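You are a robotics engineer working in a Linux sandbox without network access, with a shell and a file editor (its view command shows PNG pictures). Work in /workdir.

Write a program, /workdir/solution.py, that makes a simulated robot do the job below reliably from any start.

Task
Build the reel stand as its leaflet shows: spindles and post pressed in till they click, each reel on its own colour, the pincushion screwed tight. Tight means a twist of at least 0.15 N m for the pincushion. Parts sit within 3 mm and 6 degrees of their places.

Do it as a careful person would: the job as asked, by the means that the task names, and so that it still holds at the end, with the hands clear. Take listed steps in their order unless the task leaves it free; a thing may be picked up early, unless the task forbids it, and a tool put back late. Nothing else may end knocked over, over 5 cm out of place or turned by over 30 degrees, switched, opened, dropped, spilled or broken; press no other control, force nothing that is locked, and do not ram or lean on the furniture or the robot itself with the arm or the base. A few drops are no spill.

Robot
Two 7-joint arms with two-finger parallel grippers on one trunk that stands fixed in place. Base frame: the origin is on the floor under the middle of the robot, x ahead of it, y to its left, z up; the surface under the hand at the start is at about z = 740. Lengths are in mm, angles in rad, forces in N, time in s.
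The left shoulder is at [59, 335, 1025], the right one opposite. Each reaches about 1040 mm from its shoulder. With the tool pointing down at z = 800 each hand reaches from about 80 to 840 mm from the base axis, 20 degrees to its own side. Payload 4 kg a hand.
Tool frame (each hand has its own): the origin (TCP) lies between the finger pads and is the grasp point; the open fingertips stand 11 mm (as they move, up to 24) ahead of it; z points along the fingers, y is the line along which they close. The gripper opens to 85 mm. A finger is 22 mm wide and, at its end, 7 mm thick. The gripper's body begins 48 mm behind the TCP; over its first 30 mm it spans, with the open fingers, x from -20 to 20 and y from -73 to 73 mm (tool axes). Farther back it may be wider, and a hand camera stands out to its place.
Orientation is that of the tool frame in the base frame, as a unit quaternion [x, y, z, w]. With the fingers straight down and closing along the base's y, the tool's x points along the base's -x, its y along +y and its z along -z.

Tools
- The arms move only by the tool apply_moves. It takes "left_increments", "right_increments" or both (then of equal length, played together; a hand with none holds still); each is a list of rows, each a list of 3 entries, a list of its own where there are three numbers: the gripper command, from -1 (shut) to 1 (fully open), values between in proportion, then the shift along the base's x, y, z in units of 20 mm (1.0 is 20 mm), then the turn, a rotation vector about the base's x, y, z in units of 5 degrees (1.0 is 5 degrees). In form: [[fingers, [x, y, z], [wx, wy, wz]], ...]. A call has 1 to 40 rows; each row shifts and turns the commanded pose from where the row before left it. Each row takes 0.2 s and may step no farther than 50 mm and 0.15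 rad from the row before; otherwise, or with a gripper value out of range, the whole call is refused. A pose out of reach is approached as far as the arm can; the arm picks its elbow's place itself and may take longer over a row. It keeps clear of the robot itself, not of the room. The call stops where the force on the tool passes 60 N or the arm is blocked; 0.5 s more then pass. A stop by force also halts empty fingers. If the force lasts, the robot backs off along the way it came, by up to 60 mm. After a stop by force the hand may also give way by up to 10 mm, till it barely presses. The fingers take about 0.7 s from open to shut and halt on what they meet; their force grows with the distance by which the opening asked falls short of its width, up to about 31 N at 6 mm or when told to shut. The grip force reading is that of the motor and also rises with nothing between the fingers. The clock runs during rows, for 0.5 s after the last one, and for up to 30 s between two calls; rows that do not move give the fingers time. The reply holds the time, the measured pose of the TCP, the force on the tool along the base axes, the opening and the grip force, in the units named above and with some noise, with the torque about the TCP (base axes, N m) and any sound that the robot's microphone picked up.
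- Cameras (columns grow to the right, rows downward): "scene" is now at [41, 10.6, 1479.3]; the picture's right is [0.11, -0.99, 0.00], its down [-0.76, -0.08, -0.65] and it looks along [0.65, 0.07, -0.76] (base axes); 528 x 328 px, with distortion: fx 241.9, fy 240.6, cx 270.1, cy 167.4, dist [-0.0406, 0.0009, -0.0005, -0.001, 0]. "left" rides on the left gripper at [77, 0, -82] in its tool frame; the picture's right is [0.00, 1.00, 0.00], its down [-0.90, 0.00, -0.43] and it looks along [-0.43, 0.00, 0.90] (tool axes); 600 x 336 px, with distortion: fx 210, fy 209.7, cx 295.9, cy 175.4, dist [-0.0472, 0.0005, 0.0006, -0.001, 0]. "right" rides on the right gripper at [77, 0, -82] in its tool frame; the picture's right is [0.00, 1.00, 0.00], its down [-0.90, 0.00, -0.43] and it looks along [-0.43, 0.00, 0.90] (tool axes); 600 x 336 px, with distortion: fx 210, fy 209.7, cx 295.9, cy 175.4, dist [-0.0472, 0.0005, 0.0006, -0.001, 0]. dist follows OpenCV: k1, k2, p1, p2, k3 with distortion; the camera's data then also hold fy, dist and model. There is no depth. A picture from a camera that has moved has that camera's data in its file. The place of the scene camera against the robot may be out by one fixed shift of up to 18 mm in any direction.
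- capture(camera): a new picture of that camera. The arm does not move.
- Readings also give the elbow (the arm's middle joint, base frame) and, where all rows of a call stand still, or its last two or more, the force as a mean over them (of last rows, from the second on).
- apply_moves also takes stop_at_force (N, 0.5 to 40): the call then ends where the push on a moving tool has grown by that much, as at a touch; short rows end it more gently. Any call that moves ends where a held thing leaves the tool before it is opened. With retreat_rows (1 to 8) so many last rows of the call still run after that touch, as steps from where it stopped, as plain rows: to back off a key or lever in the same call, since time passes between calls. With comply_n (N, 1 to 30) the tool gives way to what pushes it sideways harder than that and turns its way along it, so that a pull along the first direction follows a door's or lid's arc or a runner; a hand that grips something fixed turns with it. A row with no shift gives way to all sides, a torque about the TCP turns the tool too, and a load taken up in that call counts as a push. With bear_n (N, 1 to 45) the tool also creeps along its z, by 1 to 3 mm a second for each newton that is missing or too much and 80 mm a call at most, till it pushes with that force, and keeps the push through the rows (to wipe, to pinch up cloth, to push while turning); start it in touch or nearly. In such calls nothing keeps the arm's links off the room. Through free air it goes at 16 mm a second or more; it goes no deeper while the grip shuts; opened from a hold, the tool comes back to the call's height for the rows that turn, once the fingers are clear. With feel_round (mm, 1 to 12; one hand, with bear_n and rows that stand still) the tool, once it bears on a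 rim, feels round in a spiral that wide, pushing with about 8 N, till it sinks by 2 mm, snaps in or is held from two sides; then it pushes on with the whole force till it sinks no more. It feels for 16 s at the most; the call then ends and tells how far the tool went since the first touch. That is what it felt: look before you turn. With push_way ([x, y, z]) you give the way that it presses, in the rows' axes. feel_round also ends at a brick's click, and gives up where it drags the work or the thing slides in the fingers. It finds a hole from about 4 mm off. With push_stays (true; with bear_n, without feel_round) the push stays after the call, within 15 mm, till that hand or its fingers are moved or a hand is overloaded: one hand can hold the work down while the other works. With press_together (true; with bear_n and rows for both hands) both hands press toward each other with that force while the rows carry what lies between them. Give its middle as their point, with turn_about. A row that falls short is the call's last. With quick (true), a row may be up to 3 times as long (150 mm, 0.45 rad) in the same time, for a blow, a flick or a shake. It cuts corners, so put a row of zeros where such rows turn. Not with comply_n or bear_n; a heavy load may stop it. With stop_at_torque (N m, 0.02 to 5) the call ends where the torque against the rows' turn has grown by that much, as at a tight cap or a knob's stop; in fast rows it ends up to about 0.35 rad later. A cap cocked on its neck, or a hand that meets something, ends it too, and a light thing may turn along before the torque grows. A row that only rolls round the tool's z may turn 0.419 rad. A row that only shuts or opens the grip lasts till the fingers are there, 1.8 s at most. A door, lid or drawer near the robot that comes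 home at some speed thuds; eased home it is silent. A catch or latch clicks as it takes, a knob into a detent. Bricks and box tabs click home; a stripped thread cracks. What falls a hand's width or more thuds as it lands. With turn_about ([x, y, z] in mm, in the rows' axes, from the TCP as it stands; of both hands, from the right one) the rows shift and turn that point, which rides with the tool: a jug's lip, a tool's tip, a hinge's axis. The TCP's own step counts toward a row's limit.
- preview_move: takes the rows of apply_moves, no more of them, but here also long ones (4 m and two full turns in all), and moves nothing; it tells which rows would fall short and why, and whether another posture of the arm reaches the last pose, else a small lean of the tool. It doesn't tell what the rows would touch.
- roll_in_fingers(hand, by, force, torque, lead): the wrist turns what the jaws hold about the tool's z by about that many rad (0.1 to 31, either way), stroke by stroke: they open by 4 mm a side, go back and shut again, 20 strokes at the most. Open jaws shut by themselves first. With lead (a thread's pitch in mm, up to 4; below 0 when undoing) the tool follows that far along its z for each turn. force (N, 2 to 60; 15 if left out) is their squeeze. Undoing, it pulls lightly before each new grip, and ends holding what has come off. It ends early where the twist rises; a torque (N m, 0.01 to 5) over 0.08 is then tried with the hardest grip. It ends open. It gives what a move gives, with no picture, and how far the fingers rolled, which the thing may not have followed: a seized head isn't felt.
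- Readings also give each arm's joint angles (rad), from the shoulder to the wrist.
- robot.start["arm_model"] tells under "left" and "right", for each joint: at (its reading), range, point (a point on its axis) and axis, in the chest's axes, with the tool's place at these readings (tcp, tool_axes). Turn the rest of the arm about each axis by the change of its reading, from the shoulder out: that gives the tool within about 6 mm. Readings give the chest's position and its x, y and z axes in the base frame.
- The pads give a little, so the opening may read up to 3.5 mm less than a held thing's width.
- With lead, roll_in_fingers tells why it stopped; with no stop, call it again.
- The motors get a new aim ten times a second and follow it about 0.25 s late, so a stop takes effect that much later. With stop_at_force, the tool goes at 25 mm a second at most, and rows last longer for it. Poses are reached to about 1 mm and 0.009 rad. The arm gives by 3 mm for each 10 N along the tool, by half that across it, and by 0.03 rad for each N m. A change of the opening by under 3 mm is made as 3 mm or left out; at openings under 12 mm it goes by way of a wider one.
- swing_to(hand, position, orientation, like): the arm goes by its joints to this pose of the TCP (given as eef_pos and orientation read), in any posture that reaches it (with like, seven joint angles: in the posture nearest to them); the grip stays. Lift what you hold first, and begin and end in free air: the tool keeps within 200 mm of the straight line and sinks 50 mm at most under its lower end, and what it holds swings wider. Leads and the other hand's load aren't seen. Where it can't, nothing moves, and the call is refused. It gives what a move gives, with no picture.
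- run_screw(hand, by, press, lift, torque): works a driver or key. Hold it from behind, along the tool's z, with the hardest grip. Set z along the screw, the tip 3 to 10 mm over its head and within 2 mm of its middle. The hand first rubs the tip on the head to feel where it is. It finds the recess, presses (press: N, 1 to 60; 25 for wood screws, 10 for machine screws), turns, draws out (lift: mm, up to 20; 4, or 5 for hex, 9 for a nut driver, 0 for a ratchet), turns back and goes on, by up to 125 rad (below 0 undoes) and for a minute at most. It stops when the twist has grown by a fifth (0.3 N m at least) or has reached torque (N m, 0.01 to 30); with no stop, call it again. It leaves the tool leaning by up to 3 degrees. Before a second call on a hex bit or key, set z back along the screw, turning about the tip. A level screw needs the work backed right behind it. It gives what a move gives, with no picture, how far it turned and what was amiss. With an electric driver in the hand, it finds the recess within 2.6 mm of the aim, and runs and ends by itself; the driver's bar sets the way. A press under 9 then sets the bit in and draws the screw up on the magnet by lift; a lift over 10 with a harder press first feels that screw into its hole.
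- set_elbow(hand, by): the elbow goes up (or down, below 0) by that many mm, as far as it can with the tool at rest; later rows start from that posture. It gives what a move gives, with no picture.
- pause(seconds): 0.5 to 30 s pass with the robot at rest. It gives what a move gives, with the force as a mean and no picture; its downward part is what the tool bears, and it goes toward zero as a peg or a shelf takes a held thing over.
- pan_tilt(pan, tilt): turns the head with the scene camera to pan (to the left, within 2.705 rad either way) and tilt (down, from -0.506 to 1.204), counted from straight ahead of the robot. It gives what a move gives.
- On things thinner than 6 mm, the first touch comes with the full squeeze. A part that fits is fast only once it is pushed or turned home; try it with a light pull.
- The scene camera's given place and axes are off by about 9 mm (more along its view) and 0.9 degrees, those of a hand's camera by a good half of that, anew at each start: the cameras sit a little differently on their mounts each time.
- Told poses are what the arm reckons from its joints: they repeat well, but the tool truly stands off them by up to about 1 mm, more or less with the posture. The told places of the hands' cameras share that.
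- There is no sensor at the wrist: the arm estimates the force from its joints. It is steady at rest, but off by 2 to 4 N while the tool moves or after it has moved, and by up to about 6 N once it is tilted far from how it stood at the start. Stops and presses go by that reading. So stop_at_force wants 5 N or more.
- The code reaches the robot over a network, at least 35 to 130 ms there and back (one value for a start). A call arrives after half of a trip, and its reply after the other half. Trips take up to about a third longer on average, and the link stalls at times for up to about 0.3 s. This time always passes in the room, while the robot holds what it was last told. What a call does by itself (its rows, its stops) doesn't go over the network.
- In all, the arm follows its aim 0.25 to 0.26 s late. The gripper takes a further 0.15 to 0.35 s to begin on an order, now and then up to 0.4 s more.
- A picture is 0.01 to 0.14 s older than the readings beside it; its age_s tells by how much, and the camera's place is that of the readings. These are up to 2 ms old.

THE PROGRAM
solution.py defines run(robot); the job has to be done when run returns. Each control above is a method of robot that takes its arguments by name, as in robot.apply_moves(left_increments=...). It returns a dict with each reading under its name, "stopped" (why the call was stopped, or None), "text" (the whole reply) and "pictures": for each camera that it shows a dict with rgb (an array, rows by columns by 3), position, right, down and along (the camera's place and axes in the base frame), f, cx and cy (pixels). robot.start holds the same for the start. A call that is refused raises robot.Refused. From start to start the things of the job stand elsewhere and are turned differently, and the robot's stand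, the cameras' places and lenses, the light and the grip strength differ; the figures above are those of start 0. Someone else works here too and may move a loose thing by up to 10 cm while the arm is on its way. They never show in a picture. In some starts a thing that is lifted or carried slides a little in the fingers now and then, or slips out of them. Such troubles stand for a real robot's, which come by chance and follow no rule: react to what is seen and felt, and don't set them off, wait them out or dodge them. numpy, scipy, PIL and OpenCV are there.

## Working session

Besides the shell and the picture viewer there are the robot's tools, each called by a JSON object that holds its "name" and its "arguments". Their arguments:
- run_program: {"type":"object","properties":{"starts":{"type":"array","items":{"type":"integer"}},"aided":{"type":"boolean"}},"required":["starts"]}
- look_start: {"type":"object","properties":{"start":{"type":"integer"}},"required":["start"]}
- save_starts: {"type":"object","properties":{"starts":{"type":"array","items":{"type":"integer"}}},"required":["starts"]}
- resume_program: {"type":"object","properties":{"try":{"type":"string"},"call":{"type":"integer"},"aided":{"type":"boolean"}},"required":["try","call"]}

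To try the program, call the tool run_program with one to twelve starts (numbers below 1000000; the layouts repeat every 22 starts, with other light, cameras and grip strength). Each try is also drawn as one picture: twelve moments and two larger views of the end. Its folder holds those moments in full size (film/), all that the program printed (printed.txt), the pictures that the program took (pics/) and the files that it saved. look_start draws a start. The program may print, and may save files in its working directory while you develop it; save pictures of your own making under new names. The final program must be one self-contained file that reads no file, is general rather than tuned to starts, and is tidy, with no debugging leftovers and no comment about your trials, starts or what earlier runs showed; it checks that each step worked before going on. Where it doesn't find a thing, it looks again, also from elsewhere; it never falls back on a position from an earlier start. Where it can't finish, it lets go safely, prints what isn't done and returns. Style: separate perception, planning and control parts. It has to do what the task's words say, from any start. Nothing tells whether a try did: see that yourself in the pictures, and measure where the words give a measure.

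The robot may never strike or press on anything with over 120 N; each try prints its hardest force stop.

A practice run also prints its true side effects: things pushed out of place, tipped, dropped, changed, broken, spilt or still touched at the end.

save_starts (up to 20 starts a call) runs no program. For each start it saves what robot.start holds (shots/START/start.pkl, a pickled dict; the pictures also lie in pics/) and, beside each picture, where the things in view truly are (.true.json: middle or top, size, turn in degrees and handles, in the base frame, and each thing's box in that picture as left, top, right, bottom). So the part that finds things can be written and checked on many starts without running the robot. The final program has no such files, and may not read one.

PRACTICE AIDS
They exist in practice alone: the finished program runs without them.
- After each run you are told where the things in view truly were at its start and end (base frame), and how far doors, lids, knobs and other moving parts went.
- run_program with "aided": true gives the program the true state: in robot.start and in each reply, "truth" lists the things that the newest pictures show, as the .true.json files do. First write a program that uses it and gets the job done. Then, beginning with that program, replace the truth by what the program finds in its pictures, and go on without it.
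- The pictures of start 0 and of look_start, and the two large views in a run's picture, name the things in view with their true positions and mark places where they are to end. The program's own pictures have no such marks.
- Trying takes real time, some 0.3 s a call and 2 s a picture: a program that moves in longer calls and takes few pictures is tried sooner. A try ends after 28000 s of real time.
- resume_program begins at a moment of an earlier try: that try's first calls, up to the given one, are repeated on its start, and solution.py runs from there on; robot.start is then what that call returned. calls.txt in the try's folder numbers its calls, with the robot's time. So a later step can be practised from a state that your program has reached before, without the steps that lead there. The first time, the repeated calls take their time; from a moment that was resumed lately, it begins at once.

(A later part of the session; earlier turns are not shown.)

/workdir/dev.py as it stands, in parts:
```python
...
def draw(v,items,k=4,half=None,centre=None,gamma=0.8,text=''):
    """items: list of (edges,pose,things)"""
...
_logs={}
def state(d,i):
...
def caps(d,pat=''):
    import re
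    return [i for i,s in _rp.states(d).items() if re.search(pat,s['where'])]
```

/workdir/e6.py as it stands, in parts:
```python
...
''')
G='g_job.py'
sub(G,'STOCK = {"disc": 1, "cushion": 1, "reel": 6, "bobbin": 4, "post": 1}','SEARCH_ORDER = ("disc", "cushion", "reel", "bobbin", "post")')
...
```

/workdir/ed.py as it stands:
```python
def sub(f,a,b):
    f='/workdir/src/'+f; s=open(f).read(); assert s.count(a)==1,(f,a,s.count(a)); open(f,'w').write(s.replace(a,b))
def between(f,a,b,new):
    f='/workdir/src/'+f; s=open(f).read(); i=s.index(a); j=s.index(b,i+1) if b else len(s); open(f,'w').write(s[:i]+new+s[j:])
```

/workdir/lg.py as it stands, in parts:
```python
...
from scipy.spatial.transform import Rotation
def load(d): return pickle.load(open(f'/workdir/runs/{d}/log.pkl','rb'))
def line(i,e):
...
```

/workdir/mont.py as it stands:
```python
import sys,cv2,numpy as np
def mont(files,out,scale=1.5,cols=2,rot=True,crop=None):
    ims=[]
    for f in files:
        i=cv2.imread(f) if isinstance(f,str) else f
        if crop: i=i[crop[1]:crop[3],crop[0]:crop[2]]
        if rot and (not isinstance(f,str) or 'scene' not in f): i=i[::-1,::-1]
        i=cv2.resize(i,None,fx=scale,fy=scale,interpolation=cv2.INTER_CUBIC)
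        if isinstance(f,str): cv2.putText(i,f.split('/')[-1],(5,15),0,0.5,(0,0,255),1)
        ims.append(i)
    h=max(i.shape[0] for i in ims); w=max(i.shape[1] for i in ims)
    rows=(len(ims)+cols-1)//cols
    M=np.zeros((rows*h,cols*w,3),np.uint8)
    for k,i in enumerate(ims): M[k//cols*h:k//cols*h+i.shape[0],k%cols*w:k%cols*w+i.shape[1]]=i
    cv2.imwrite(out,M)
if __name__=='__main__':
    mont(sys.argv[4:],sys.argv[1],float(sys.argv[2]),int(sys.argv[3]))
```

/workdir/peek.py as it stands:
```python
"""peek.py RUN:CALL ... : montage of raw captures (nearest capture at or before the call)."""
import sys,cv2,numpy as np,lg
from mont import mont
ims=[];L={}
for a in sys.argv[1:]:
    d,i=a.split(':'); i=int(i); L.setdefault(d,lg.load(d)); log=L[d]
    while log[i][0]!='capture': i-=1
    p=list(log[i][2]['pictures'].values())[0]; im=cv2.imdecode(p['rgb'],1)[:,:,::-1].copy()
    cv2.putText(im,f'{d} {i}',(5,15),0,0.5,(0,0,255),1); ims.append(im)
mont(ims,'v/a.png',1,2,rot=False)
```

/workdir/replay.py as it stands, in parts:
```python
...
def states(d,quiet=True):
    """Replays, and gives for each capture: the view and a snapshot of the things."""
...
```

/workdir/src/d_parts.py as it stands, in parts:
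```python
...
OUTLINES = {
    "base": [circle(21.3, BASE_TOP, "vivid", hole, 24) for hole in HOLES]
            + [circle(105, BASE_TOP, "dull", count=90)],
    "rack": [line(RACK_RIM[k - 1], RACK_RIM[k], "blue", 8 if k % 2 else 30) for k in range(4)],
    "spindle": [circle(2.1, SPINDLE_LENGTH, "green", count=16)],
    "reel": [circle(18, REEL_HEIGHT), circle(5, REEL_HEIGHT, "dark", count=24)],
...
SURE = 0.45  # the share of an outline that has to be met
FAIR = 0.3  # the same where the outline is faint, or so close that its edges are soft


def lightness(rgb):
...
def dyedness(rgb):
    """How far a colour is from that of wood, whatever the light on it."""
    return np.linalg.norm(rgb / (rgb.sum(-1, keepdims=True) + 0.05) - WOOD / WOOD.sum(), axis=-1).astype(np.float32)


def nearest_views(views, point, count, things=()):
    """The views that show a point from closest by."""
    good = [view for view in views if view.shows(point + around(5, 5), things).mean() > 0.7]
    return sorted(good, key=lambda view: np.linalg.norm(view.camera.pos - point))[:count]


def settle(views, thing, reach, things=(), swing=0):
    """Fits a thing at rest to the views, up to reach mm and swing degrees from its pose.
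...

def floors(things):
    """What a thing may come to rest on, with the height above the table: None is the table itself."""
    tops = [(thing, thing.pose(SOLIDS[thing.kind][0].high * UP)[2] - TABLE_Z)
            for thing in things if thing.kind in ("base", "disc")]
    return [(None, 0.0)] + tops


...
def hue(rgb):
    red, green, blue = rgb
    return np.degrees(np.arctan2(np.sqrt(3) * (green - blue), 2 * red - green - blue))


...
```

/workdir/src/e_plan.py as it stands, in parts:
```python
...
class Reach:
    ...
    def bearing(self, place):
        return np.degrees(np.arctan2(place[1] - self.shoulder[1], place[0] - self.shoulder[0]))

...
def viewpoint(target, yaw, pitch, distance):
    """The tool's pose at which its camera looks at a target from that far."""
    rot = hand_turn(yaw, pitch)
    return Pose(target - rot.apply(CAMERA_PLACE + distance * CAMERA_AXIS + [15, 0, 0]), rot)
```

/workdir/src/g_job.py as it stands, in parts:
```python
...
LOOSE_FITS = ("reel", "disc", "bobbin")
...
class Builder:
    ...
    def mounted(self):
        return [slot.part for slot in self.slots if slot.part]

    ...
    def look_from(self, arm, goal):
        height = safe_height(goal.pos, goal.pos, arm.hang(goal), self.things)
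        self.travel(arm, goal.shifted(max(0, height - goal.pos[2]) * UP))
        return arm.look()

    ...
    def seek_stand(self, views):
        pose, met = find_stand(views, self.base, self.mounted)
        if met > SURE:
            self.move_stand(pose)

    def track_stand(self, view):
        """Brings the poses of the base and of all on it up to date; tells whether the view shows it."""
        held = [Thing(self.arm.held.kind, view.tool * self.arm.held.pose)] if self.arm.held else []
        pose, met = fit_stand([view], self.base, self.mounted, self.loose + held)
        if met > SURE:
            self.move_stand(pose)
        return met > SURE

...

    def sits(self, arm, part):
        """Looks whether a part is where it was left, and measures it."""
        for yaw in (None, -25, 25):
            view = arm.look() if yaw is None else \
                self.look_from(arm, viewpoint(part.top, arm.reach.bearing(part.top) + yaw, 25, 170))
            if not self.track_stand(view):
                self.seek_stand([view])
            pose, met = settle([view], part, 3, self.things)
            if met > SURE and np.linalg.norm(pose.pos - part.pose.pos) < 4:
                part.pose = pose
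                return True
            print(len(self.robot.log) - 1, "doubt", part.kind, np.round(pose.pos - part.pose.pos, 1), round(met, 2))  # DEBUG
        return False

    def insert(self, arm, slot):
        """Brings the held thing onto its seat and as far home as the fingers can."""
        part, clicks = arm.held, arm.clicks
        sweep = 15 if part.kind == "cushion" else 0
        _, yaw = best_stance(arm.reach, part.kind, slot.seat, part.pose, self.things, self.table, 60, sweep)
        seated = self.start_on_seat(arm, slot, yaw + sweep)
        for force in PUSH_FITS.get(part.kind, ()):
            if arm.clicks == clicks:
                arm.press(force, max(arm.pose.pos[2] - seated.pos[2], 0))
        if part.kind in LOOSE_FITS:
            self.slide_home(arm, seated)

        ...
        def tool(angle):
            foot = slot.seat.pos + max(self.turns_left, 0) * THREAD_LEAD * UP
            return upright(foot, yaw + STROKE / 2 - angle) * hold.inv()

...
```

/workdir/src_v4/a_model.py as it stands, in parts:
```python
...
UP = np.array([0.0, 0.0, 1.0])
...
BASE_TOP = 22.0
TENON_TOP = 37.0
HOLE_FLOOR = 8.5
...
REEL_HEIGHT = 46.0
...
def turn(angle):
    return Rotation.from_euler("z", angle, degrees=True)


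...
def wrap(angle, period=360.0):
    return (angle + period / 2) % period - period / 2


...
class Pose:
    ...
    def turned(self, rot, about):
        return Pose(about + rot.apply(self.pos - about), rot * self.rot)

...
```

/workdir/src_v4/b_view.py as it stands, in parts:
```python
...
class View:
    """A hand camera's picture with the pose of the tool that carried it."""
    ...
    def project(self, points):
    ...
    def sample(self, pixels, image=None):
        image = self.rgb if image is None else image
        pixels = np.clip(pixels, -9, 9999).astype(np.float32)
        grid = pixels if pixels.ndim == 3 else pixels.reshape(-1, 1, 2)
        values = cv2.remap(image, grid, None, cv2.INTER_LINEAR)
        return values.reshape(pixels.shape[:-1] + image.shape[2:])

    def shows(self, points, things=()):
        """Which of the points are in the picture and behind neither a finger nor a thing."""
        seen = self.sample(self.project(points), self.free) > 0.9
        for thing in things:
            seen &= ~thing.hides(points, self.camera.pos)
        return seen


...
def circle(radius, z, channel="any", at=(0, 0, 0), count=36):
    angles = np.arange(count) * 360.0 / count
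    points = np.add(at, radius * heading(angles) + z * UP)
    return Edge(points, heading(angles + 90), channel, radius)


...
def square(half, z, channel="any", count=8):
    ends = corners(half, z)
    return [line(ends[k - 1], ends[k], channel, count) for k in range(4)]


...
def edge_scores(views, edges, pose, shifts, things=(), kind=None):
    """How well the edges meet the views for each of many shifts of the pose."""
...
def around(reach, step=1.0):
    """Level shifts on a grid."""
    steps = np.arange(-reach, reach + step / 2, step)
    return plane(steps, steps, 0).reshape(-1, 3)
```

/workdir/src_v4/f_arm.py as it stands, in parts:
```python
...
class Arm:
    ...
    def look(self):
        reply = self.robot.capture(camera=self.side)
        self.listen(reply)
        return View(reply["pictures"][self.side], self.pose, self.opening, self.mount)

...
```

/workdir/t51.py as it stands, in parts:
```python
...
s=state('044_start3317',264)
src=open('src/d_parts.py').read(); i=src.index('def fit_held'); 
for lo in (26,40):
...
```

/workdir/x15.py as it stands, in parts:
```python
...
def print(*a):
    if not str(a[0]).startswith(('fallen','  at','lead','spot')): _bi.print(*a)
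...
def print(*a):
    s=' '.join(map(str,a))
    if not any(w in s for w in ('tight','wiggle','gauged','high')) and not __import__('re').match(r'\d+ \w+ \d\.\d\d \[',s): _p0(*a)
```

```bash
cd /workdir; cat o1.txt o2.txt; ls runs/058*/states.pkl; ps aux | grep replay | head
```

```text
EXC the reel couldn't be fitted
replayed only 306 308
058_start5512 79
replayed only 721 724
058_start5514 103
EXC the bobbin couldn't be fitted
replayed only 572 574
058_start5515 154
EXC the disc couldn't be fitted
replayed only 433 435
058_start5516 116
EXC the disc couldn't be fitted
replayed only 468 471
058_start5517 125

real	5m58.322s
user	5m49.759s
sys	0m3.128s
EXC the disc couldn't be fitted
replayed only 408 411
058_start5518 115
EXC the post couldn't be fitted
replayed only 600 609
058_start5519 108
EXC the post couldn't be fitted
replayed only 544 546
058_start5520 122
EXC the reel couldn't be fitted
replayed only 369 371
058_start5521 100
replayed only 933 937
058_start5513 130

real	10m7.846s
user	9m54.376s
sys	0m6.159s
runs/058_start5512/states.pkl
runs/058_start5513/states.pkl
runs/058_start5514/states.pkl
runs/058_start5515/states.pkl
runs/058_start5516/states.pkl
runs/058_start5517/states.pkl
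runs/058_start5518/states.pkl
runs/058_start5519/states.pkl
runs/058_start5520/states.pkl
runs/058_start5521/states.pkl
agent     6780  0.0  0.0   4320  2612 ?        S    08:12   0:00 grep replay
```

```bash
cd /workdir; (for s in 5500 5501 5502 5503; do python replay.py 057_start$s; done) > o1.txt 2>&1 &
cd /workdir; cat > t59.py <<'E'
from dev import *
rows=[('058_start5512',[183,239]),('058_start5514',[220,222,225]),('058_start5515',[231,233]),('058_start5516',[238,241,244]),('058_start5517',[219,221])]
ims=[]
for d,cs in rows:
    for c in cs:
        s=state(d,c); part=s.mounted[-1]
        # the newest reel
        pose,met=settle([s.v],part,3,s.things)
        ims.append(draw(s.v,[(OUTLINES[part.kind],pose,[t for t in s.things if t is not part])],k=3,half=60,text=f'{d[-4:]} {c} {part.kind} {met:.2f}'))
mont(ims,'v/a.png',1,4,rot=False)
E
python t59.py
```

```text
(no output)
```

View /workdir/v/a.png

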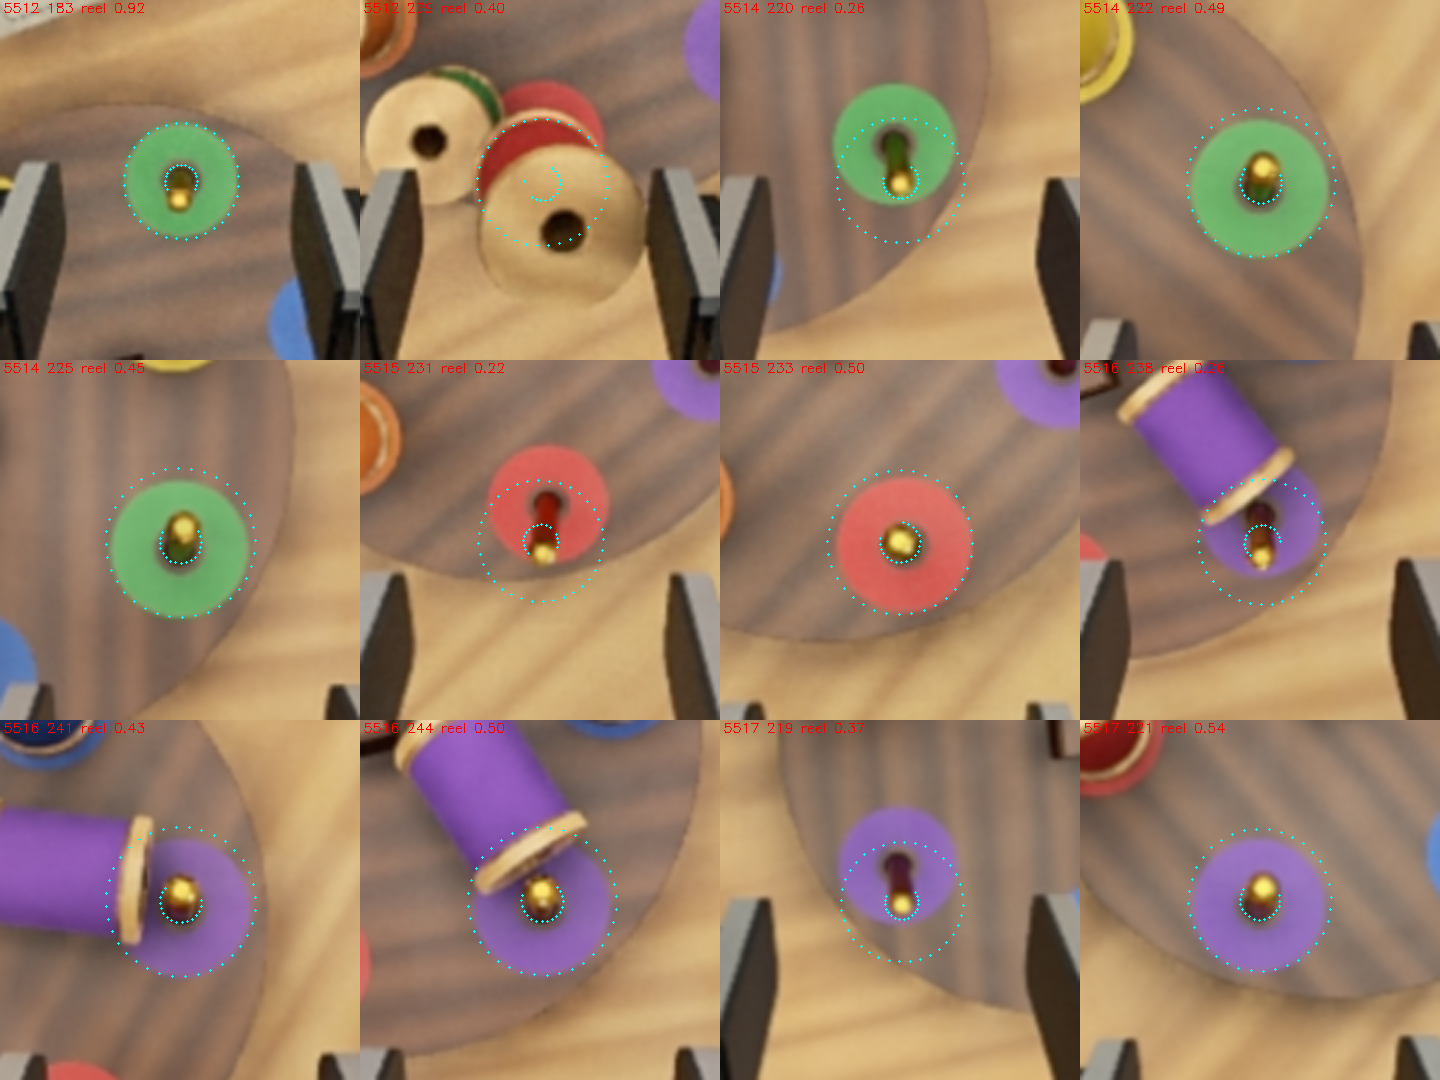

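```bash
cd /workdir; cat > t60.py <<'E'
from dev import *
import os
out=[]
for d in sorted(os.path.basename(os.path.dirname(f)) for f in glob.glob('runs/05[78]_*/states.pkl')):
    for c in caps(d,'put>sits'):
        s=state(d,c)
        # part nearest to tool/camera axis
        v=s.v
        L=_logs[d][0] if False else None
        cand=[t for t in s.mounted]
        part=cand[-1]
        if part.kind not in LOOSE_FITS: continue
        pose,met=settle([v],part,3,s.things)
        txt=''
        if part.kind=='reel':
            pts=pose(np.vstack([circle(r,REEL_HEIGHT).points for r in (9,12,15)]))
            rgb=v.sample(v.project(pts))[v.shows(pts)]
            dy=dyedness(rgb)
            txt=f'dy {np.median(dy):.3f} {np.percentile(dy,80):.3f} rgb {np.median(rgb,0)}'
        print(d[-4:],c,part.kind,f'{met:.2f} {np.linalg.norm(pose.pos-part.pose.pos):.1f}',txt)
E
python t60.py > v/t60.txt; grep reel v/t60.txt | awk '{print $4, $7, $8, $1, $2, $5}' | sort -n | awk 'NR<=34 || NR%8==0'; echo; for k in disc bobbin; do grep $k v/t60.txt | awk '{printf "%s ", $4}' | tr ' ' '\n' | sort -n | tr '\n' ' '; echo; done
```

```text
0.22 0.053 0.064 5512 244 1.6
0.22 0.107 0.189 5515 231 1.5
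0.23 0.055 0.066 5512 241 5.9
0.26 0.119 0.233 5514 220 3.0
0.26 0.186 0.276 5516 238 1.3
0.37 0.161 0.284 5517 219 3.0
0.37 0.207 0.349 5518 209 3.4
0.40 0.036 0.288 5512 239 2.7
0.43 0.259 0.270 5516 241 1.6
0.44 0.060 0.082 5520 221 2.5
0.45 0.226 0.232 5514 225 2.3
0.49 0.224 0.231 5514 222 2.6
0.50 0.159 0.178 5515 233 0.9
0.50 0.279 0.288 5516 244 2.6
0.52 0.058 0.073 5520 223 5.0
0.54 0.285 0.292 5517 221 2.1
0.55 0.266 0.282 5519 259 3.4
0.56 0.049 0.061 5520 227 4.9
0.58 0.341 0.348 5518 211 1.9
0.65 0.263 0.270 5519 257 6.2
0.81 0.031 0.043 5517 204 0.2
0.85 0.042 0.051 5518 230 1.3
0.86 0.029 0.039 5500 164 0.3
0.88 0.029 0.040 5520 166 1.1
0.89 0.038 0.053 5516 183 0.4
0.90 0.032 0.042 5513 184 0.3
0.91 0.024 0.038 5519 225 0.3
0.92 0.027 0.038 5515 179 0.6
0.92 0.029 0.038 5521 204 0.3
0.92 0.030 0.042 5515 218 1.0
0.92 0.033 0.044 5512 170 0.7
0.92 0.036 0.048 5514 190 0.2
0.92 0.038 0.047 5519 168 1.2
0.92 0.039 0.051 5517 166 0.5
0.94 0.033 0.044 5509 198 0.3
0.96 0.037 0.046 5514 154 1.1
0.98 0.028 0.038 5509 235 0.8
0.98 0.039 0.047 5520 295 0.8
1.00 0.032 0.042 5520 314 0.8
1.00 0.042 0.053 5515 199 0.4

0.14 0.16 0.16 0.18 0.19 0.23 0.72 0.76 0.82 0.84 0.95 
0.16 0.18 0.26 0.73 0.73 0.75 0.77 0.78 0.78 0.79 0.79 0.79 0.79 0.80 0.81 0.81 0.81 0.81 0.85 0.90 0.90 0.93 1.00 1.00 1.00 
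```

```bash
cd /workdir; ls runs/*/states.pkl | wc -l; cat > t61.py <<'E'
from dev import *
import dev,os
ring={k:[] for k in range(6)}; tops=[]; mets={k:[] for k in LOOSE_FITS}
for d in sorted(os.path.basename(os.path.dirname(f)) for f in glob.glob('runs/0[345][0-9]_*/states.pkl')):
    if d.startswith('058'): continue
    try:
        for c in caps(d,'sits'):
            s=state(d,c); v=s.v
            if not s.mounted: continue
            part=s.mounted[-1]
            if part.kind=='spindle':
                pts=part.pose(circle(12,BASE_TOP-HOLE_FLOOR).points); ok=v.shows(pts,s.things)
                if ok.sum()>10:
                    rgb=v.sample(v.project(pts))[ok]; ring[int(np.digitize(hue(np.median(rgb,0))%360,[18,42,80,170,245,330])%6)].append(np.median(dyedness(rgb)))
            elif part.kind in LOOSE_FITS:
                pose,met=settle([v],part,3,s.things); mets[part.kind].append(round(met,2))
                if part.kind=='reel':
                    pts=pose(circle(12,REEL_HEIGHT).points); rgb=v.sample(v.project(pts))
                    tops.append(np.median(dyedness(rgb)))
    except Exception as e: print(d,repr(e)[:80])
    dev._logs.pop(d,None)
for k in ring: print(k,len(ring[k]),np.sort(ring[k])[:6].round(3).tolist())
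print(len(tops),np.sort(tops)[-10:].round(3).tolist())
for k in mets: print(k,len(mets[k]),sorted(mets[k])[:14])
E
python t61.py
```

```text
86
031_start18 FileNotFoundError(2, 'No such file or directory')
032_start17 FileNotFoundError(2, 'No such file or directory')
033_start7 FileNotFoundError(2, 'No such file or directory')
0 42 [0.1589999943971634, 0.1589999943971634, 0.16699999570846558, 0.16899999976158142, 0.17000000178813934, 0.17000000178813934]
1 45 [0.052000001072883606, 0.054999999701976776, 0.06300000101327896, 0.06300000101327896, 0.06499999761581421, 0.06700000166893005]
2 44 [0.07800000160932541, 0.07999999821186066, 0.0820000022649765, 0.0820000022649765, 0.08299999684095383, 0.08299999684095383]
3 43 [0.22300000488758087, 0.22599999606609344, 0.22699999809265137, 0.22699999809265137, 0.2280000001192093, 0.2280000001192093]
4 43 [0.328000009059906, 0.33399999141693115, 0.3400000035762787, 0.3409999907016754, 0.34200000762939453, 0.34299999475479126]
5 41 [0.24899999797344208, 0.25099998712539673, 0.25099998712539673, 0.2540000081062317, 0.2540000081062317, 0.2549999952316284]
216 [0.04699999839067459, 0.04800000041723251, 0.05000000074505806, 0.05299999937415123, 0.05299999937415123, 0.0560000017285347, 0.061000000685453415, 0.06400000303983688, 0.06599999964237213, 0.06599999964237213]
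reel 216 [0.79, 0.79, 0.81, 0.81, 0.82, 0.83, 0.83, 0.85, 0.86, 0.86, 0.86, 0.87, 0.87, 0.87]
disc 32 [0.78, 0.79, 0.79, 0.79, 0.8, 0.8, 0.8, 0.8, 0.81, 0.81, 0.81, 0.82, 0.82, 0.82]
bobbin 131 [0.65, 0.68, 0.69, 0.7, 0.7, 0.72, 0.73, 0.73, 0.73, 0.73, 0.73, 0.73, 0.74, 0.74]
```

```bash
cd /workdir; python - <<'E'
from ed import *
between('g_job.py','''    def sits(self, arm, part):''','''    def insert(self, arm, slot):''','''    def sits(self, arm, part):
        """Looks whether a part is where it was left, and measures it."""
        for yaw in (None, -25, 25):
            view = arm.look() if yaw is None else \\
                self.look_from(arm, viewpoint(part.top, arm.reach.bearing(part.top) + yaw, 40, 170))
            if not self.track_stand(view):
                self.seek_stand([view])
            pose = find_in_place(view, part, self.things)
            if pose:
                part.pose = pose
                return True
        return False

''')
sub('d_parts.py','''def floors(things):''','''def find_in_place(view, part, things):
    """The pose of a part if the view shows it where it was left, else None.

    A reel has to be seen at a slant: from straight above, the bare ring has its outline too.
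    """
    sight = view.camera.pos - part.top
    if part.kind == "reel" and np.hypot(*sight[:2]) < 0.2 * sight[2]:
        return None
    pose, met = settle([view], part, 3, things)
    there = met > (PLAIN if part.kind == "reel" else SURE) and np.linalg.norm(pose.pos - part.pose.pos) < 4
    print("doubt", part.kind, np.round(pose.pos - part.pose.pos, 1), round(met, 2)) if not there else 0  # DEBUG
    return pose if there else None


def floors(things):''')
sub('d_parts.py','''FAIR = 0.3  # the same where the outline is faint, or so close that its edges are soft
''','''FAIR = 0.3  # the same where the outline is faint, or so close that its edges are soft
PLAIN = 0.6  # and where other things have a like outline
''')
E
cat ed.py; grep -n "def sits" -A16 src/g_job.py; cat runs/058_start5519/printed.txt; python lg.py 058_start5519 260 420 'capture|STOP|thud|snap|click|grip|release' | cut -c1-170 | head -70
```

```text
def sub(f,a,b):
    f='/workdir/src/'+f; s=open(f).read(); assert s.count(a)==1,(f,a,s.count(a)); open(f,'w').write(s.replace(a,b))
def between(f,a,b,new):
    f='/workdir/src/'+f; s=open(f).read(); i=s.index(a); j=s.index(b,i+1) if b else len(s); open(f,'w').write(s[:i]+new+s[j:])
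414:    def sits(self, arm, part):
415-        """Looks whether a part is where it was left, and measures it."""
416-        for yaw in (None, -25, 25):
417-            view = arm.look() if yaw is None else \
418-                self.look_from(arm, viewpoint(part.top, arm.reach.bearing(part.top) + yaw, 40, 170))
419-            if not self.track_stand(view):
420-                self.seek_stand([view])
421-            pose = find_in_place(view, part, self.things)
422-            if pose:
423-                part.pose = pose
424-                return True
425-        return False
426-
427-    def insert(self, arm, slot):
428-        """Brings the held thing onto its seat and as far home as the fingers can."""
429-        part, clicks = arm.held, arm.clicks
430-        sweep = 15 if part.kind == "cushion" else 0
257 doubt reel [5.4 3.7 0. ] 0.68
Looking again: the post has moved
Looking again: the post doesn't go onto its seat
351 set down post (0, 0) 2.2
Looking again: the post doesn't go onto its seat
433 set down post (0, 0) -0.6
Looking again: the post doesn't go onto its seat
521 set down post (0, 0) -0.4
Looking again: the post doesn't go onto its seat
Stopped: the post couldn't be fitted. Not done: 1 x post, 1 x disc, 4 x bobbin, 1 x cushion
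606 set down post (0, 0) -0.6
263 capture right _build>take>seize>confirm>look
266 capture right _build>take>seize>confirm>look
269 capture right _build>look_again>sweep_views>look_from>look
271 capture right _build>look_again>sweep_views>look_from>look
273 capture right _build>look_again>sweep_views>look_from>look
278 capture left _build>look_again>sweep_views>look_from>look
280 capture left _build>look_again>sweep_views>look_from>look
283 capture left _build>look_again>sweep_views>look_from>look
288 capture right _build>take>seize>confirm>look
290 capture right _build>take>seize>confirm>look
291 t444 r 1  p827.4,-296.8,822.5 y-10 F1.6,-1.5,1.6 w28.1   _build>take>seize>grip>set_opening>_dropping
296 capture right _build>put>insert>start_on_seat>aim>look
299 t455 r 16 [6.0] p726.9,-119.2,859.2 y27 F1.9,-1.9,0.9 w28.1 STOP  _build>put>insert>start_on_seat>feel_to>_dropping
302 t461 r 10 [6.0] p727.4,-119.1,859.4 y27 F0.2,-4.1,1.3 w28.1 STOP  _build>put>insert>start_on_seat>feel_to>_dropping
305 t467 r 9 [6.0] p727.3,-118.5,859.0 y27 F1.4,-4.1,0.2 w28.1 STOP  _build>put>insert>start_on_seat>feel_to>_dropping
310 capture right _build>put>insert>start_on_seat>aim>look
312 t475 r 15 [6.0] p727.2,-119.5,859.2 y27 F0.9,-3.3,1.7 w28.1 STOP  _build>put>insert>start_on_seat>feel_to>_dropping
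315 t481 r 9 [6.0] p727.0,-119.7,858.9 y27 F1.2,-3.2,0.8 w28.1 STOP  _build>put>insert>start_on_seat>feel_to>_dropping
318 t487 r 9 [6.0] p728.0,-119.1,858.6 y27 F1.1,-3.0,2.7 w28.1 STOP  _build>put>insert>start_on_seat>feel_to>_dropping
323 capture right _build>put>insert>start_on_seat>aim>look
325 t495 r 15 [6.0] p723.7,-121.1,858.8 y27 F1.0,-2.5,2.9 w28.1 STOP  _build>put>insert>start_on_seat>feel_to>_dropping
328 t501 r 9 [6.0] p724.7,-120.9,858.9 y27 F0.4,-3.6,2.5 w28.1 STOP  _build>put>insert>start_on_seat>feel_to>_dropping
331 t507 r 9 [6.0] p724.4,-120.2,858.9 y27 F3.1,-2.7,2.3 w28.1 STOP  _build>put>insert>start_on_seat>feel_to>_dropping
336 capture right _build>put>insert>start_on_seat>aim>look
338 t515 r 15 [6.0] p729.0,-118.3,858.5 y27 F1.8,-2.3,1.5 w28.1 STOP  _build>put>insert>start_on_seat>feel_to>_dropping
341 t521 r 9 [6.0] p729.7,-117.9,858.6 y27 F1.1,-3.2,2.3 w28.1 STOP  _build>put>insert>start_on_seat>feel_to>_dropping
344 t527 r 9 [6.0] p730.3,-117.6,858.4 y27 F0.7,-4.0,2.9 w28.1 STOP  _build>put>insert>start_on_seat>feel_to>_dropping
350 t537 r 16 [6.0] p828.1,-295.2,824.9 y-10 F1.6,-2.7,1.2 w28.1 STOP  _build>let_go>set_down>feel_down>feel_to>_dropping
351 t538 r 1  p828.1,-295.2,824.8 y-10 F1.6,-2.5,1.1 w46.1   _build>let_go>set_down>release>set_opening>_dropping
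355 capture right _build>look_again>sweep_views>look_from>look
357 capture right _build>look_again>sweep_views>look_from>look
359 capture right _build>look_again>sweep_views>look_from>look
363 capture left _build>look_again>sweep_views>look_from>look
365 capture left _build>look_again>sweep_views>look_from>look
367 capture left _build>look_again>sweep_views>look_from>look
371 capture right _build>take>seize>confirm>look
374 capture right _build>take>seize>confirm>look
376 t580 r 1  p826.7,-294.2,822.7 y-11 F0.4,-3.3,2.0 w28.1   _build>take>seize>grip>set_opening>_dropping
381 capture right _build>put>insert>start_on_seat>aim>look
383 t590 r 15 [6.0] p725.5,-120.3,858.9 y26 F0.7,-3.0,3.0 w28.1 STOP  _build>put>insert>start_on_seat>feel_to>_dropping
386 t596 r 9 [6.0] p725.5,-120.5,858.9 y26 F1.3,-2.9,3.1 w28.1 STOP  _build>put>insert>start_on_seat>feel_to>_dropping
389 t602 r 9 [6.0] p725.8,-121.7,859.0 y26 F1.2,-4.0,-0.1 w28.1 STOP  _build>put>insert>start_on_seat>feel_to>_dropping
393 capture right _build>put>insert>start_on_seat>aim>look
395 t609 r 15 [6.0] p725.8,-119.7,859.2 y26 F1.6,-2.6,4.0 w28.1 STOP  _build>put>insert>start_on_seat>feel_to>_dropping
398 t615 r 9 [6.0] p725.3,-119.7,859.2 y27 F1.3,-5.0,2.3 w28.1 STOP  _build>put>insert>start_on_seat>feel_to>_dropping
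401 t622 r 9 [6.0] p725.6,-119.4,859.0 y27 F0.1,-3.8,0.7 w28.1 STOP  _build>put>insert>start_on_seat>feel_to>_dropping
406 capture right _build>put>insert>start_on_seat>aim>look
408 t630 r 15 [6.0] p723.3,-121.5,859.2 y27 F1.4,-3.6,1.1 w28.1 STOP  _build>put>insert>start_on_seat>feel_to>_dropping
411 t636 r 9 [6.0] p723.1,-121.3,859.0 y27 F3.3,-4.5,2.5 w28.1 STOP  _build>put>insert>start_on_seat>feel_to>_dropping
414 t642 r 9 [6.0] p725.1,-120.2,858.6 y27 F0.8,-4.4,1.4 w28.1 STOP  _build>put>insert>start_on_seat>feel_to>_dropping
418 capture right _build>put>insert>start_on_seat>aim>look
```

```bash
cd /workdir; python peek.py 058_start5519:263 058_start5519:266 058_start5519:273 058_start5519:296 058_start5519:283 058_start5519:290
```

```text
(no output)
```

View /workdir/v/a.png

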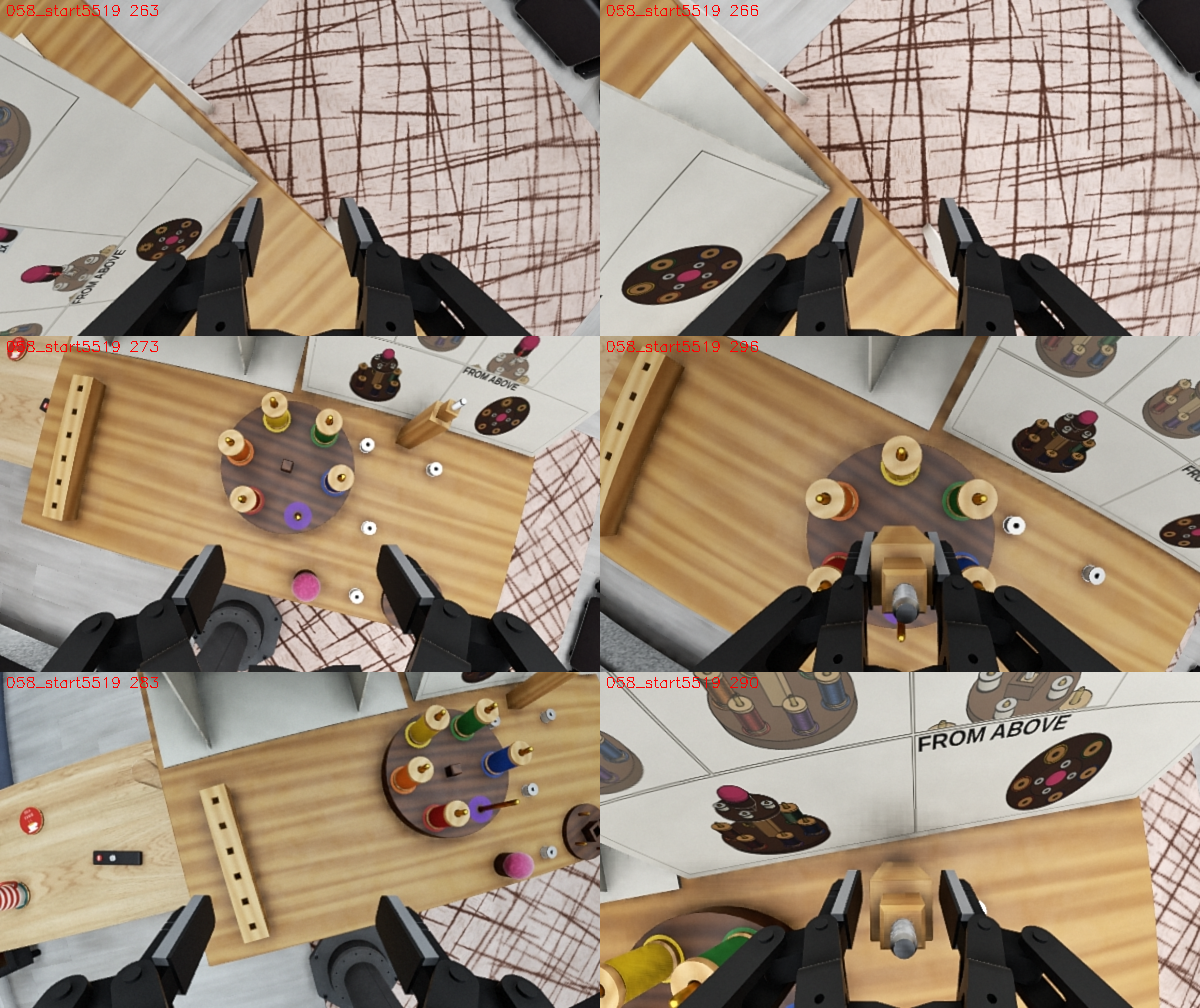

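```bash
cd /workdir; cat > t62.py <<'E'
from dev import *
d='058_start5519'
ims=[]
E=square(7, TENON_TOP) + square(8, BASE_TOP)
cs=caps(d)
for c in cs[:12]:
    s=state(d,c); print(c,s.where[-50:],s.base and s.base.pose.yaw)
for c in caps(d,'')[10:]:
    s=state(d,c)
    if s.base and c in (cs[10],cs[11],273,283,257,259): print(c,s.base.pose.pos,s.base.pose.yaw,[(t.kind,t.pose.pos.round(),round(t.pose.yaw)) for t in s.loose if t.kind=='post'])
b=state(d,cs[10]).base
for c in cs[3:5]+cs[8:10]+[273,283,257,259]:
    s=state(d,c); bb=s.base or b
    ims.append(draw(s.v,[(E,bb.pose,[])],k=8,half=22,text=f'{c}'))
mont(ims,'v/a.png',1,4,rot=False)
E
python t62.py; ls shots | head -50 | tr '\n' ' '
```

```text
3 survey>calibrated_views>sweep_views>look_from>look None
6 survey>calibrated_views>sweep_views>look_from>look None
8 survey>calibrated_views>sweep_views>look_from>look None
11 >survey>calibrated_views>base_views>look_from>look None
13 >survey>calibrated_views>base_views>look_from>look None
15 survey>calibrated_views>sweep_views>look_from>look None
17 survey>calibrated_views>sweep_views>look_from>look None
19 survey>calibrated_views>sweep_views>look_from>look None
22 >survey>calibrated_views>base_views>look_from>look None
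24 >survey>calibrated_views>base_views>look_from>look None
27 _build>fill>take>seize>confirm>look 27.146505902052827
30 _build>fill>take>seize>confirm>look 27.146505902052827
27 [ 728.9 -117.7  739.9] 27.146505902052827 [('post', array([ 813., -552.,  740.]), 43)]
30 [ 728.9 -117.7  739.9] 27.146505902052827 [('post', array([ 813., -552.,  740.]), 43)]
257 [ 728.4 -118.1  738.7] 26.72078840858163 [('post', array([ 813., -552.,  740.]), 43)]
259 [ 728.7 -119.5  738.9] 26.638762556055788 [('post', array([ 813., -552.,  740.]), 43)]
273 [ 728.5 -118.   739.5] 26.88626815672569 [('post', array([ 810., -565.,  740.]), 48)]
283 [ 728.5 -118.   739.5] 26.88626815672569 [('post', array([ 810., -565.,  740.]), 48)]
0 1 10 11 12 13 14 15 16 17 18 19 2 20 21 22 23 3 4 5 6 7 8 9 
```

View /workdir/v/a.png

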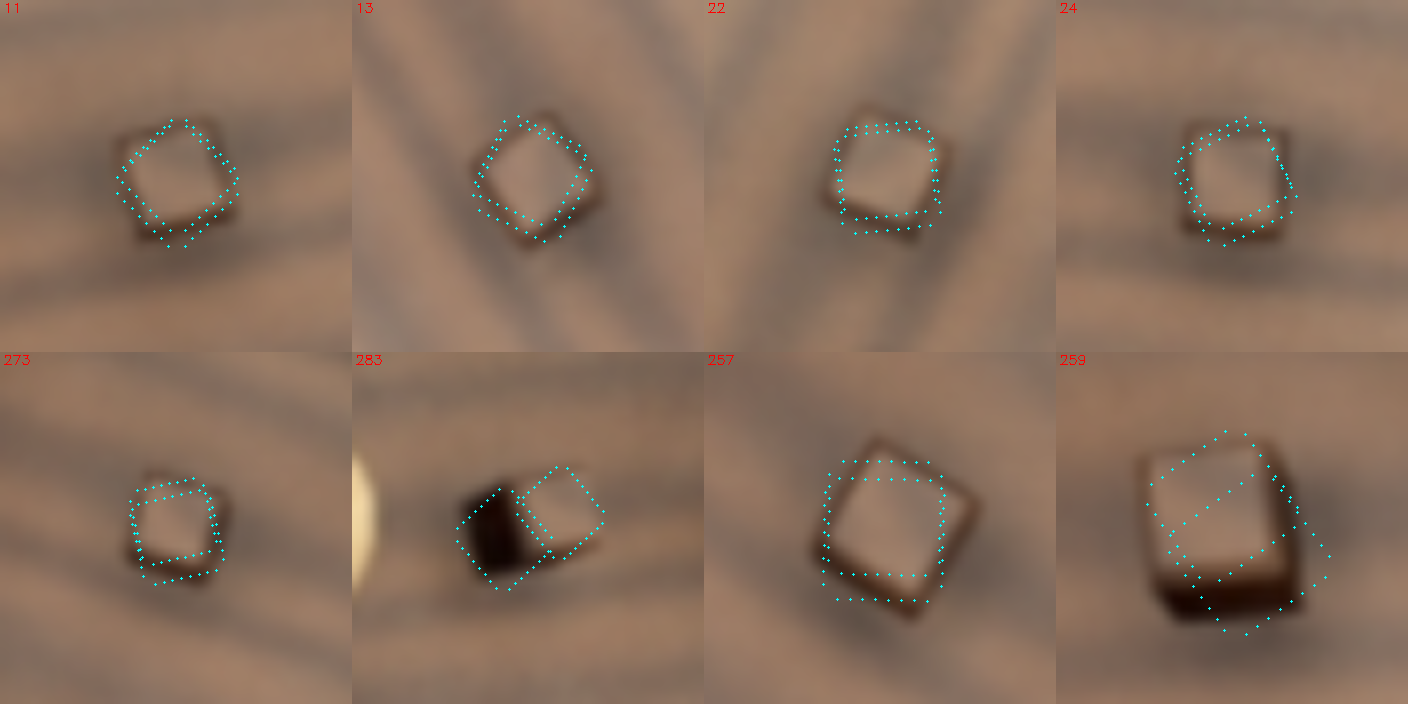

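```bash
cd /workdir; cat > t63.py <<'E'
from dev import *
import dev,os,pickle
data={}
for d in sorted(os.path.basename(os.path.dirname(f)) for f in glob.glob('runs/0*/states.pkl')):
    if not os.path.exists(f'runs/{d}/log.pkl'): continue
    try:
        cs=caps(d); sv=caps(d,'survey>calib')
        nxt=[c for c in cs if c>max(sv)][0]
        s=state(d,nxt)
        if s.hues is None: continue
        views=[state(d,c).v for c in sv]
        red=int(np.argmin(abs(wrap(s.hues+5))))
        true=s.base.pose.turned(turn(red*60-240),s.base.pose.pos)
        for v in views: v.__dict__.pop('free',None)
        data[d]=([(v.told.pos,v.told.rot.as_quat(),v.camera.pos,v.camera.rot.as_quat(),v.focal,v.centre,v.dist,(np.clip(v.rgb,0,1.27)*200).round().astype(np.uint8),v.tool.pos,v.tool.rot.as_quat(),v.opening) for v in views],(true.pos,true.rot.as_quat()),red)
    except Exception as e: print(d,repr(e)[:80])
    dev._logs.pop(d,None)
pickle.dump(data,open('v/surveys.pkl','wb'))
print(len(data),Counter(v[2] for v in data.values()),[d for d,v in data.items() if v[2] not in (1,4)])
E
python t63.py; df -h /workdir | tail -1
```

```text
013_start1 TypeError('can only concatenate list (not "int") to list')
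013_start2 TypeError('can only concatenate list (not "int") to list')
013_start3 TypeError('can only concatenate list (not "int") to list')
016_start1 TypeError('can only concatenate list (not "int") to list')
016_start6 TypeError('can only concatenate list (not "int") to list')
016_start7 TypeError('can only concatenate list (not "int") to list')
016_start8 TypeError('can only concatenate list (not "int") to list')
016_start9 TypeError('can only concatenate list (not "int") to list')
021_start0 TypeError('can only concatenate list (not "int") to list')
021_start1 TypeError('can only concatenate list (not "int") to list')
021_start6 TypeError('can only concatenate list (not "int") to list')
021_start7 TypeError('can only concatenate list (not "int") to list')
021_start8 TypeError('can only concatenate list (not "int") to list')
021_start9 TypeError('can only concatenate list (not "int") to list')
024_start10 TypeError('can only concatenate list (not "int") to list')
024_start12 TypeError('can only concatenate list (not "int") to list')
026_start16 TypeError('can only concatenate list (not "int") to list')
027_start17 TypeError('can only concatenate list (not "int") to list')
027_start18 TypeError('can only concatenate list (not "int") to list')
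028_start19 TypeError('can only concatenate list (not "int") to list')
028_start20 TypeError('can only concatenate list (not "int") to list')
028_start21 TypeError('can only concatenate list (not "int") to list')
031_start17 TypeError('can only concatenate list (not "int") to list')
56 Counter({1: 41, 4: 14, 2: 1}) ['058_start5519']
/dev/vda        252G  8.8G   73G  11% /
```

```bash
cd /workdir; cat > sv2.py <<'E'
from dev import *
import pickle
def surveys():
    data=pickle.load(open('/workdir/v/surveys.pkl','rb'))
    for d,(vs,(p,q),red) in data.items():
        views=[]
        for tp,tq,cp,cq,f,c,dist,rgb,op,oq,opening in vs:
            v=View.__new__(View); v.told=Pose(tp,Rotation.from_quat(tq)); v.camera=Pose(cp,Rotation.from_quat(cq)); v.axes=v.camera.rot.as_matrix()
            v.focal,v.centre,v.dist,v.rgb,v.tool,v.opening=f,c,dist,rgb.astype(np.float32)/200,Pose(op,Rotation.from_quat(oq)),opening
            views.append(v)
        yield d,views,Pose(p,Rotation.from_quat(q))
E
cat > t64.py <<'E'
from sv2 import *
models={
 'old':(square(7, TENON_TOP) + square(8, BASE_TOP),4),
 'light':(square(6.5, TENON_TOP,'light') + square(8.3, BASE_TOP,'dark'),4),
 'light7':(square(7, TENON_TOP,'light') + square(8.3, BASE_TOP,'dark'),4),
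 'light7x':(square(7, TENON_TOP,'light') + square(8.3, BASE_TOP,'dark')+square(8.5,TENON_TOP-2,'dark'),4),
 'light7all':(square(7, TENON_TOP,'light') + square(8.3, BASE_TOP,'dark'),10),
 'top7':(square(7, TENON_TOP,'light'),4),
 'top6.5':(square(6.5, TENON_TOP,'light'),4),
 'top6':(square(6, TENON_TOP,'light'),4),
 'top6.5all':(square(6.5, TENON_TOP,'light'),10),
}
res={k:[] for k in models}; names=[]
for d,views,base in surveys():
    names.append(d)
    for k,(E,n) in models.items():
        near=nearest_views(views, base(TENON_TOP * UP), n)
        sc=[]
        for a in (0,60,120):
            pose=base.turned(turn(a),base.pos)
            if k=='old': sc.append(edge_scores(near,E,pose,around(1),kind='base').max())
            else: sc.append(np.mean([edge_scores([v],E,pose,around(1.5,0.5),kind='base').max() for v in near]))
        res[k].append((sc[0],max(sc[1:])))
for k,r in res.items():
    r=np.array(r); m=r[:,0]-r[:,1]; o=np.argsort(m)
    print(k,'median',np.median(r,0),'least',m[o[:5]].round(3).tolist(),names[o[0]], 'ratio',np.sort(r[:,0]/r[:,1])[:3])
E
python t64.py
```

```text
old median [0.7 0.6] least [-0.002, 0.003, 0.014, 0.021, 0.026] 058_start5519 ratio [1. 1. 1.]
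light median [0.8 0.5] least [0.193, 0.195, 0.204, 0.215, 0.231] 039_start41 ratio [1.4 1.4 1.4]
light7 median [0.7 0.4] least [0.192, 0.195, 0.211, 0.218, 0.219] 042_start2204 ratio [1.5 1.5 1.5]
light7x median [0.6 0.3] least [0.169, 0.184, 0.195, 0.203, 0.209] 039_start41 ratio [1.8 1.8 1.8]
light7all median [0.7 0.5] least [0.128, 0.13, 0.138, 0.138, 0.14] 058_start5515 ratio [1.3 1.3 1.3]
top7 median [0.8 0.5] least [0.189, 0.202, 0.207, 0.224, 0.229] 033_start6 ratio [1.4 1.4 1.4]
top6.5 median [0.9 0.7] least [0.2, 0.201, 0.201, 0.217, 0.219] 048_start31 ratio [1.3 1.3 1.3]
top6 median [0.9 0.7] least [0.164, 0.166, 0.172, 0.172, 0.175] 048_start31 ratio [1.2 1.2 1.2]
top6.5all median [0.8 0.6] least [0.113, 0.119, 0.12, 0.123, 0.124] 042_start2204 ratio [1.2 1.2 1.2]
```

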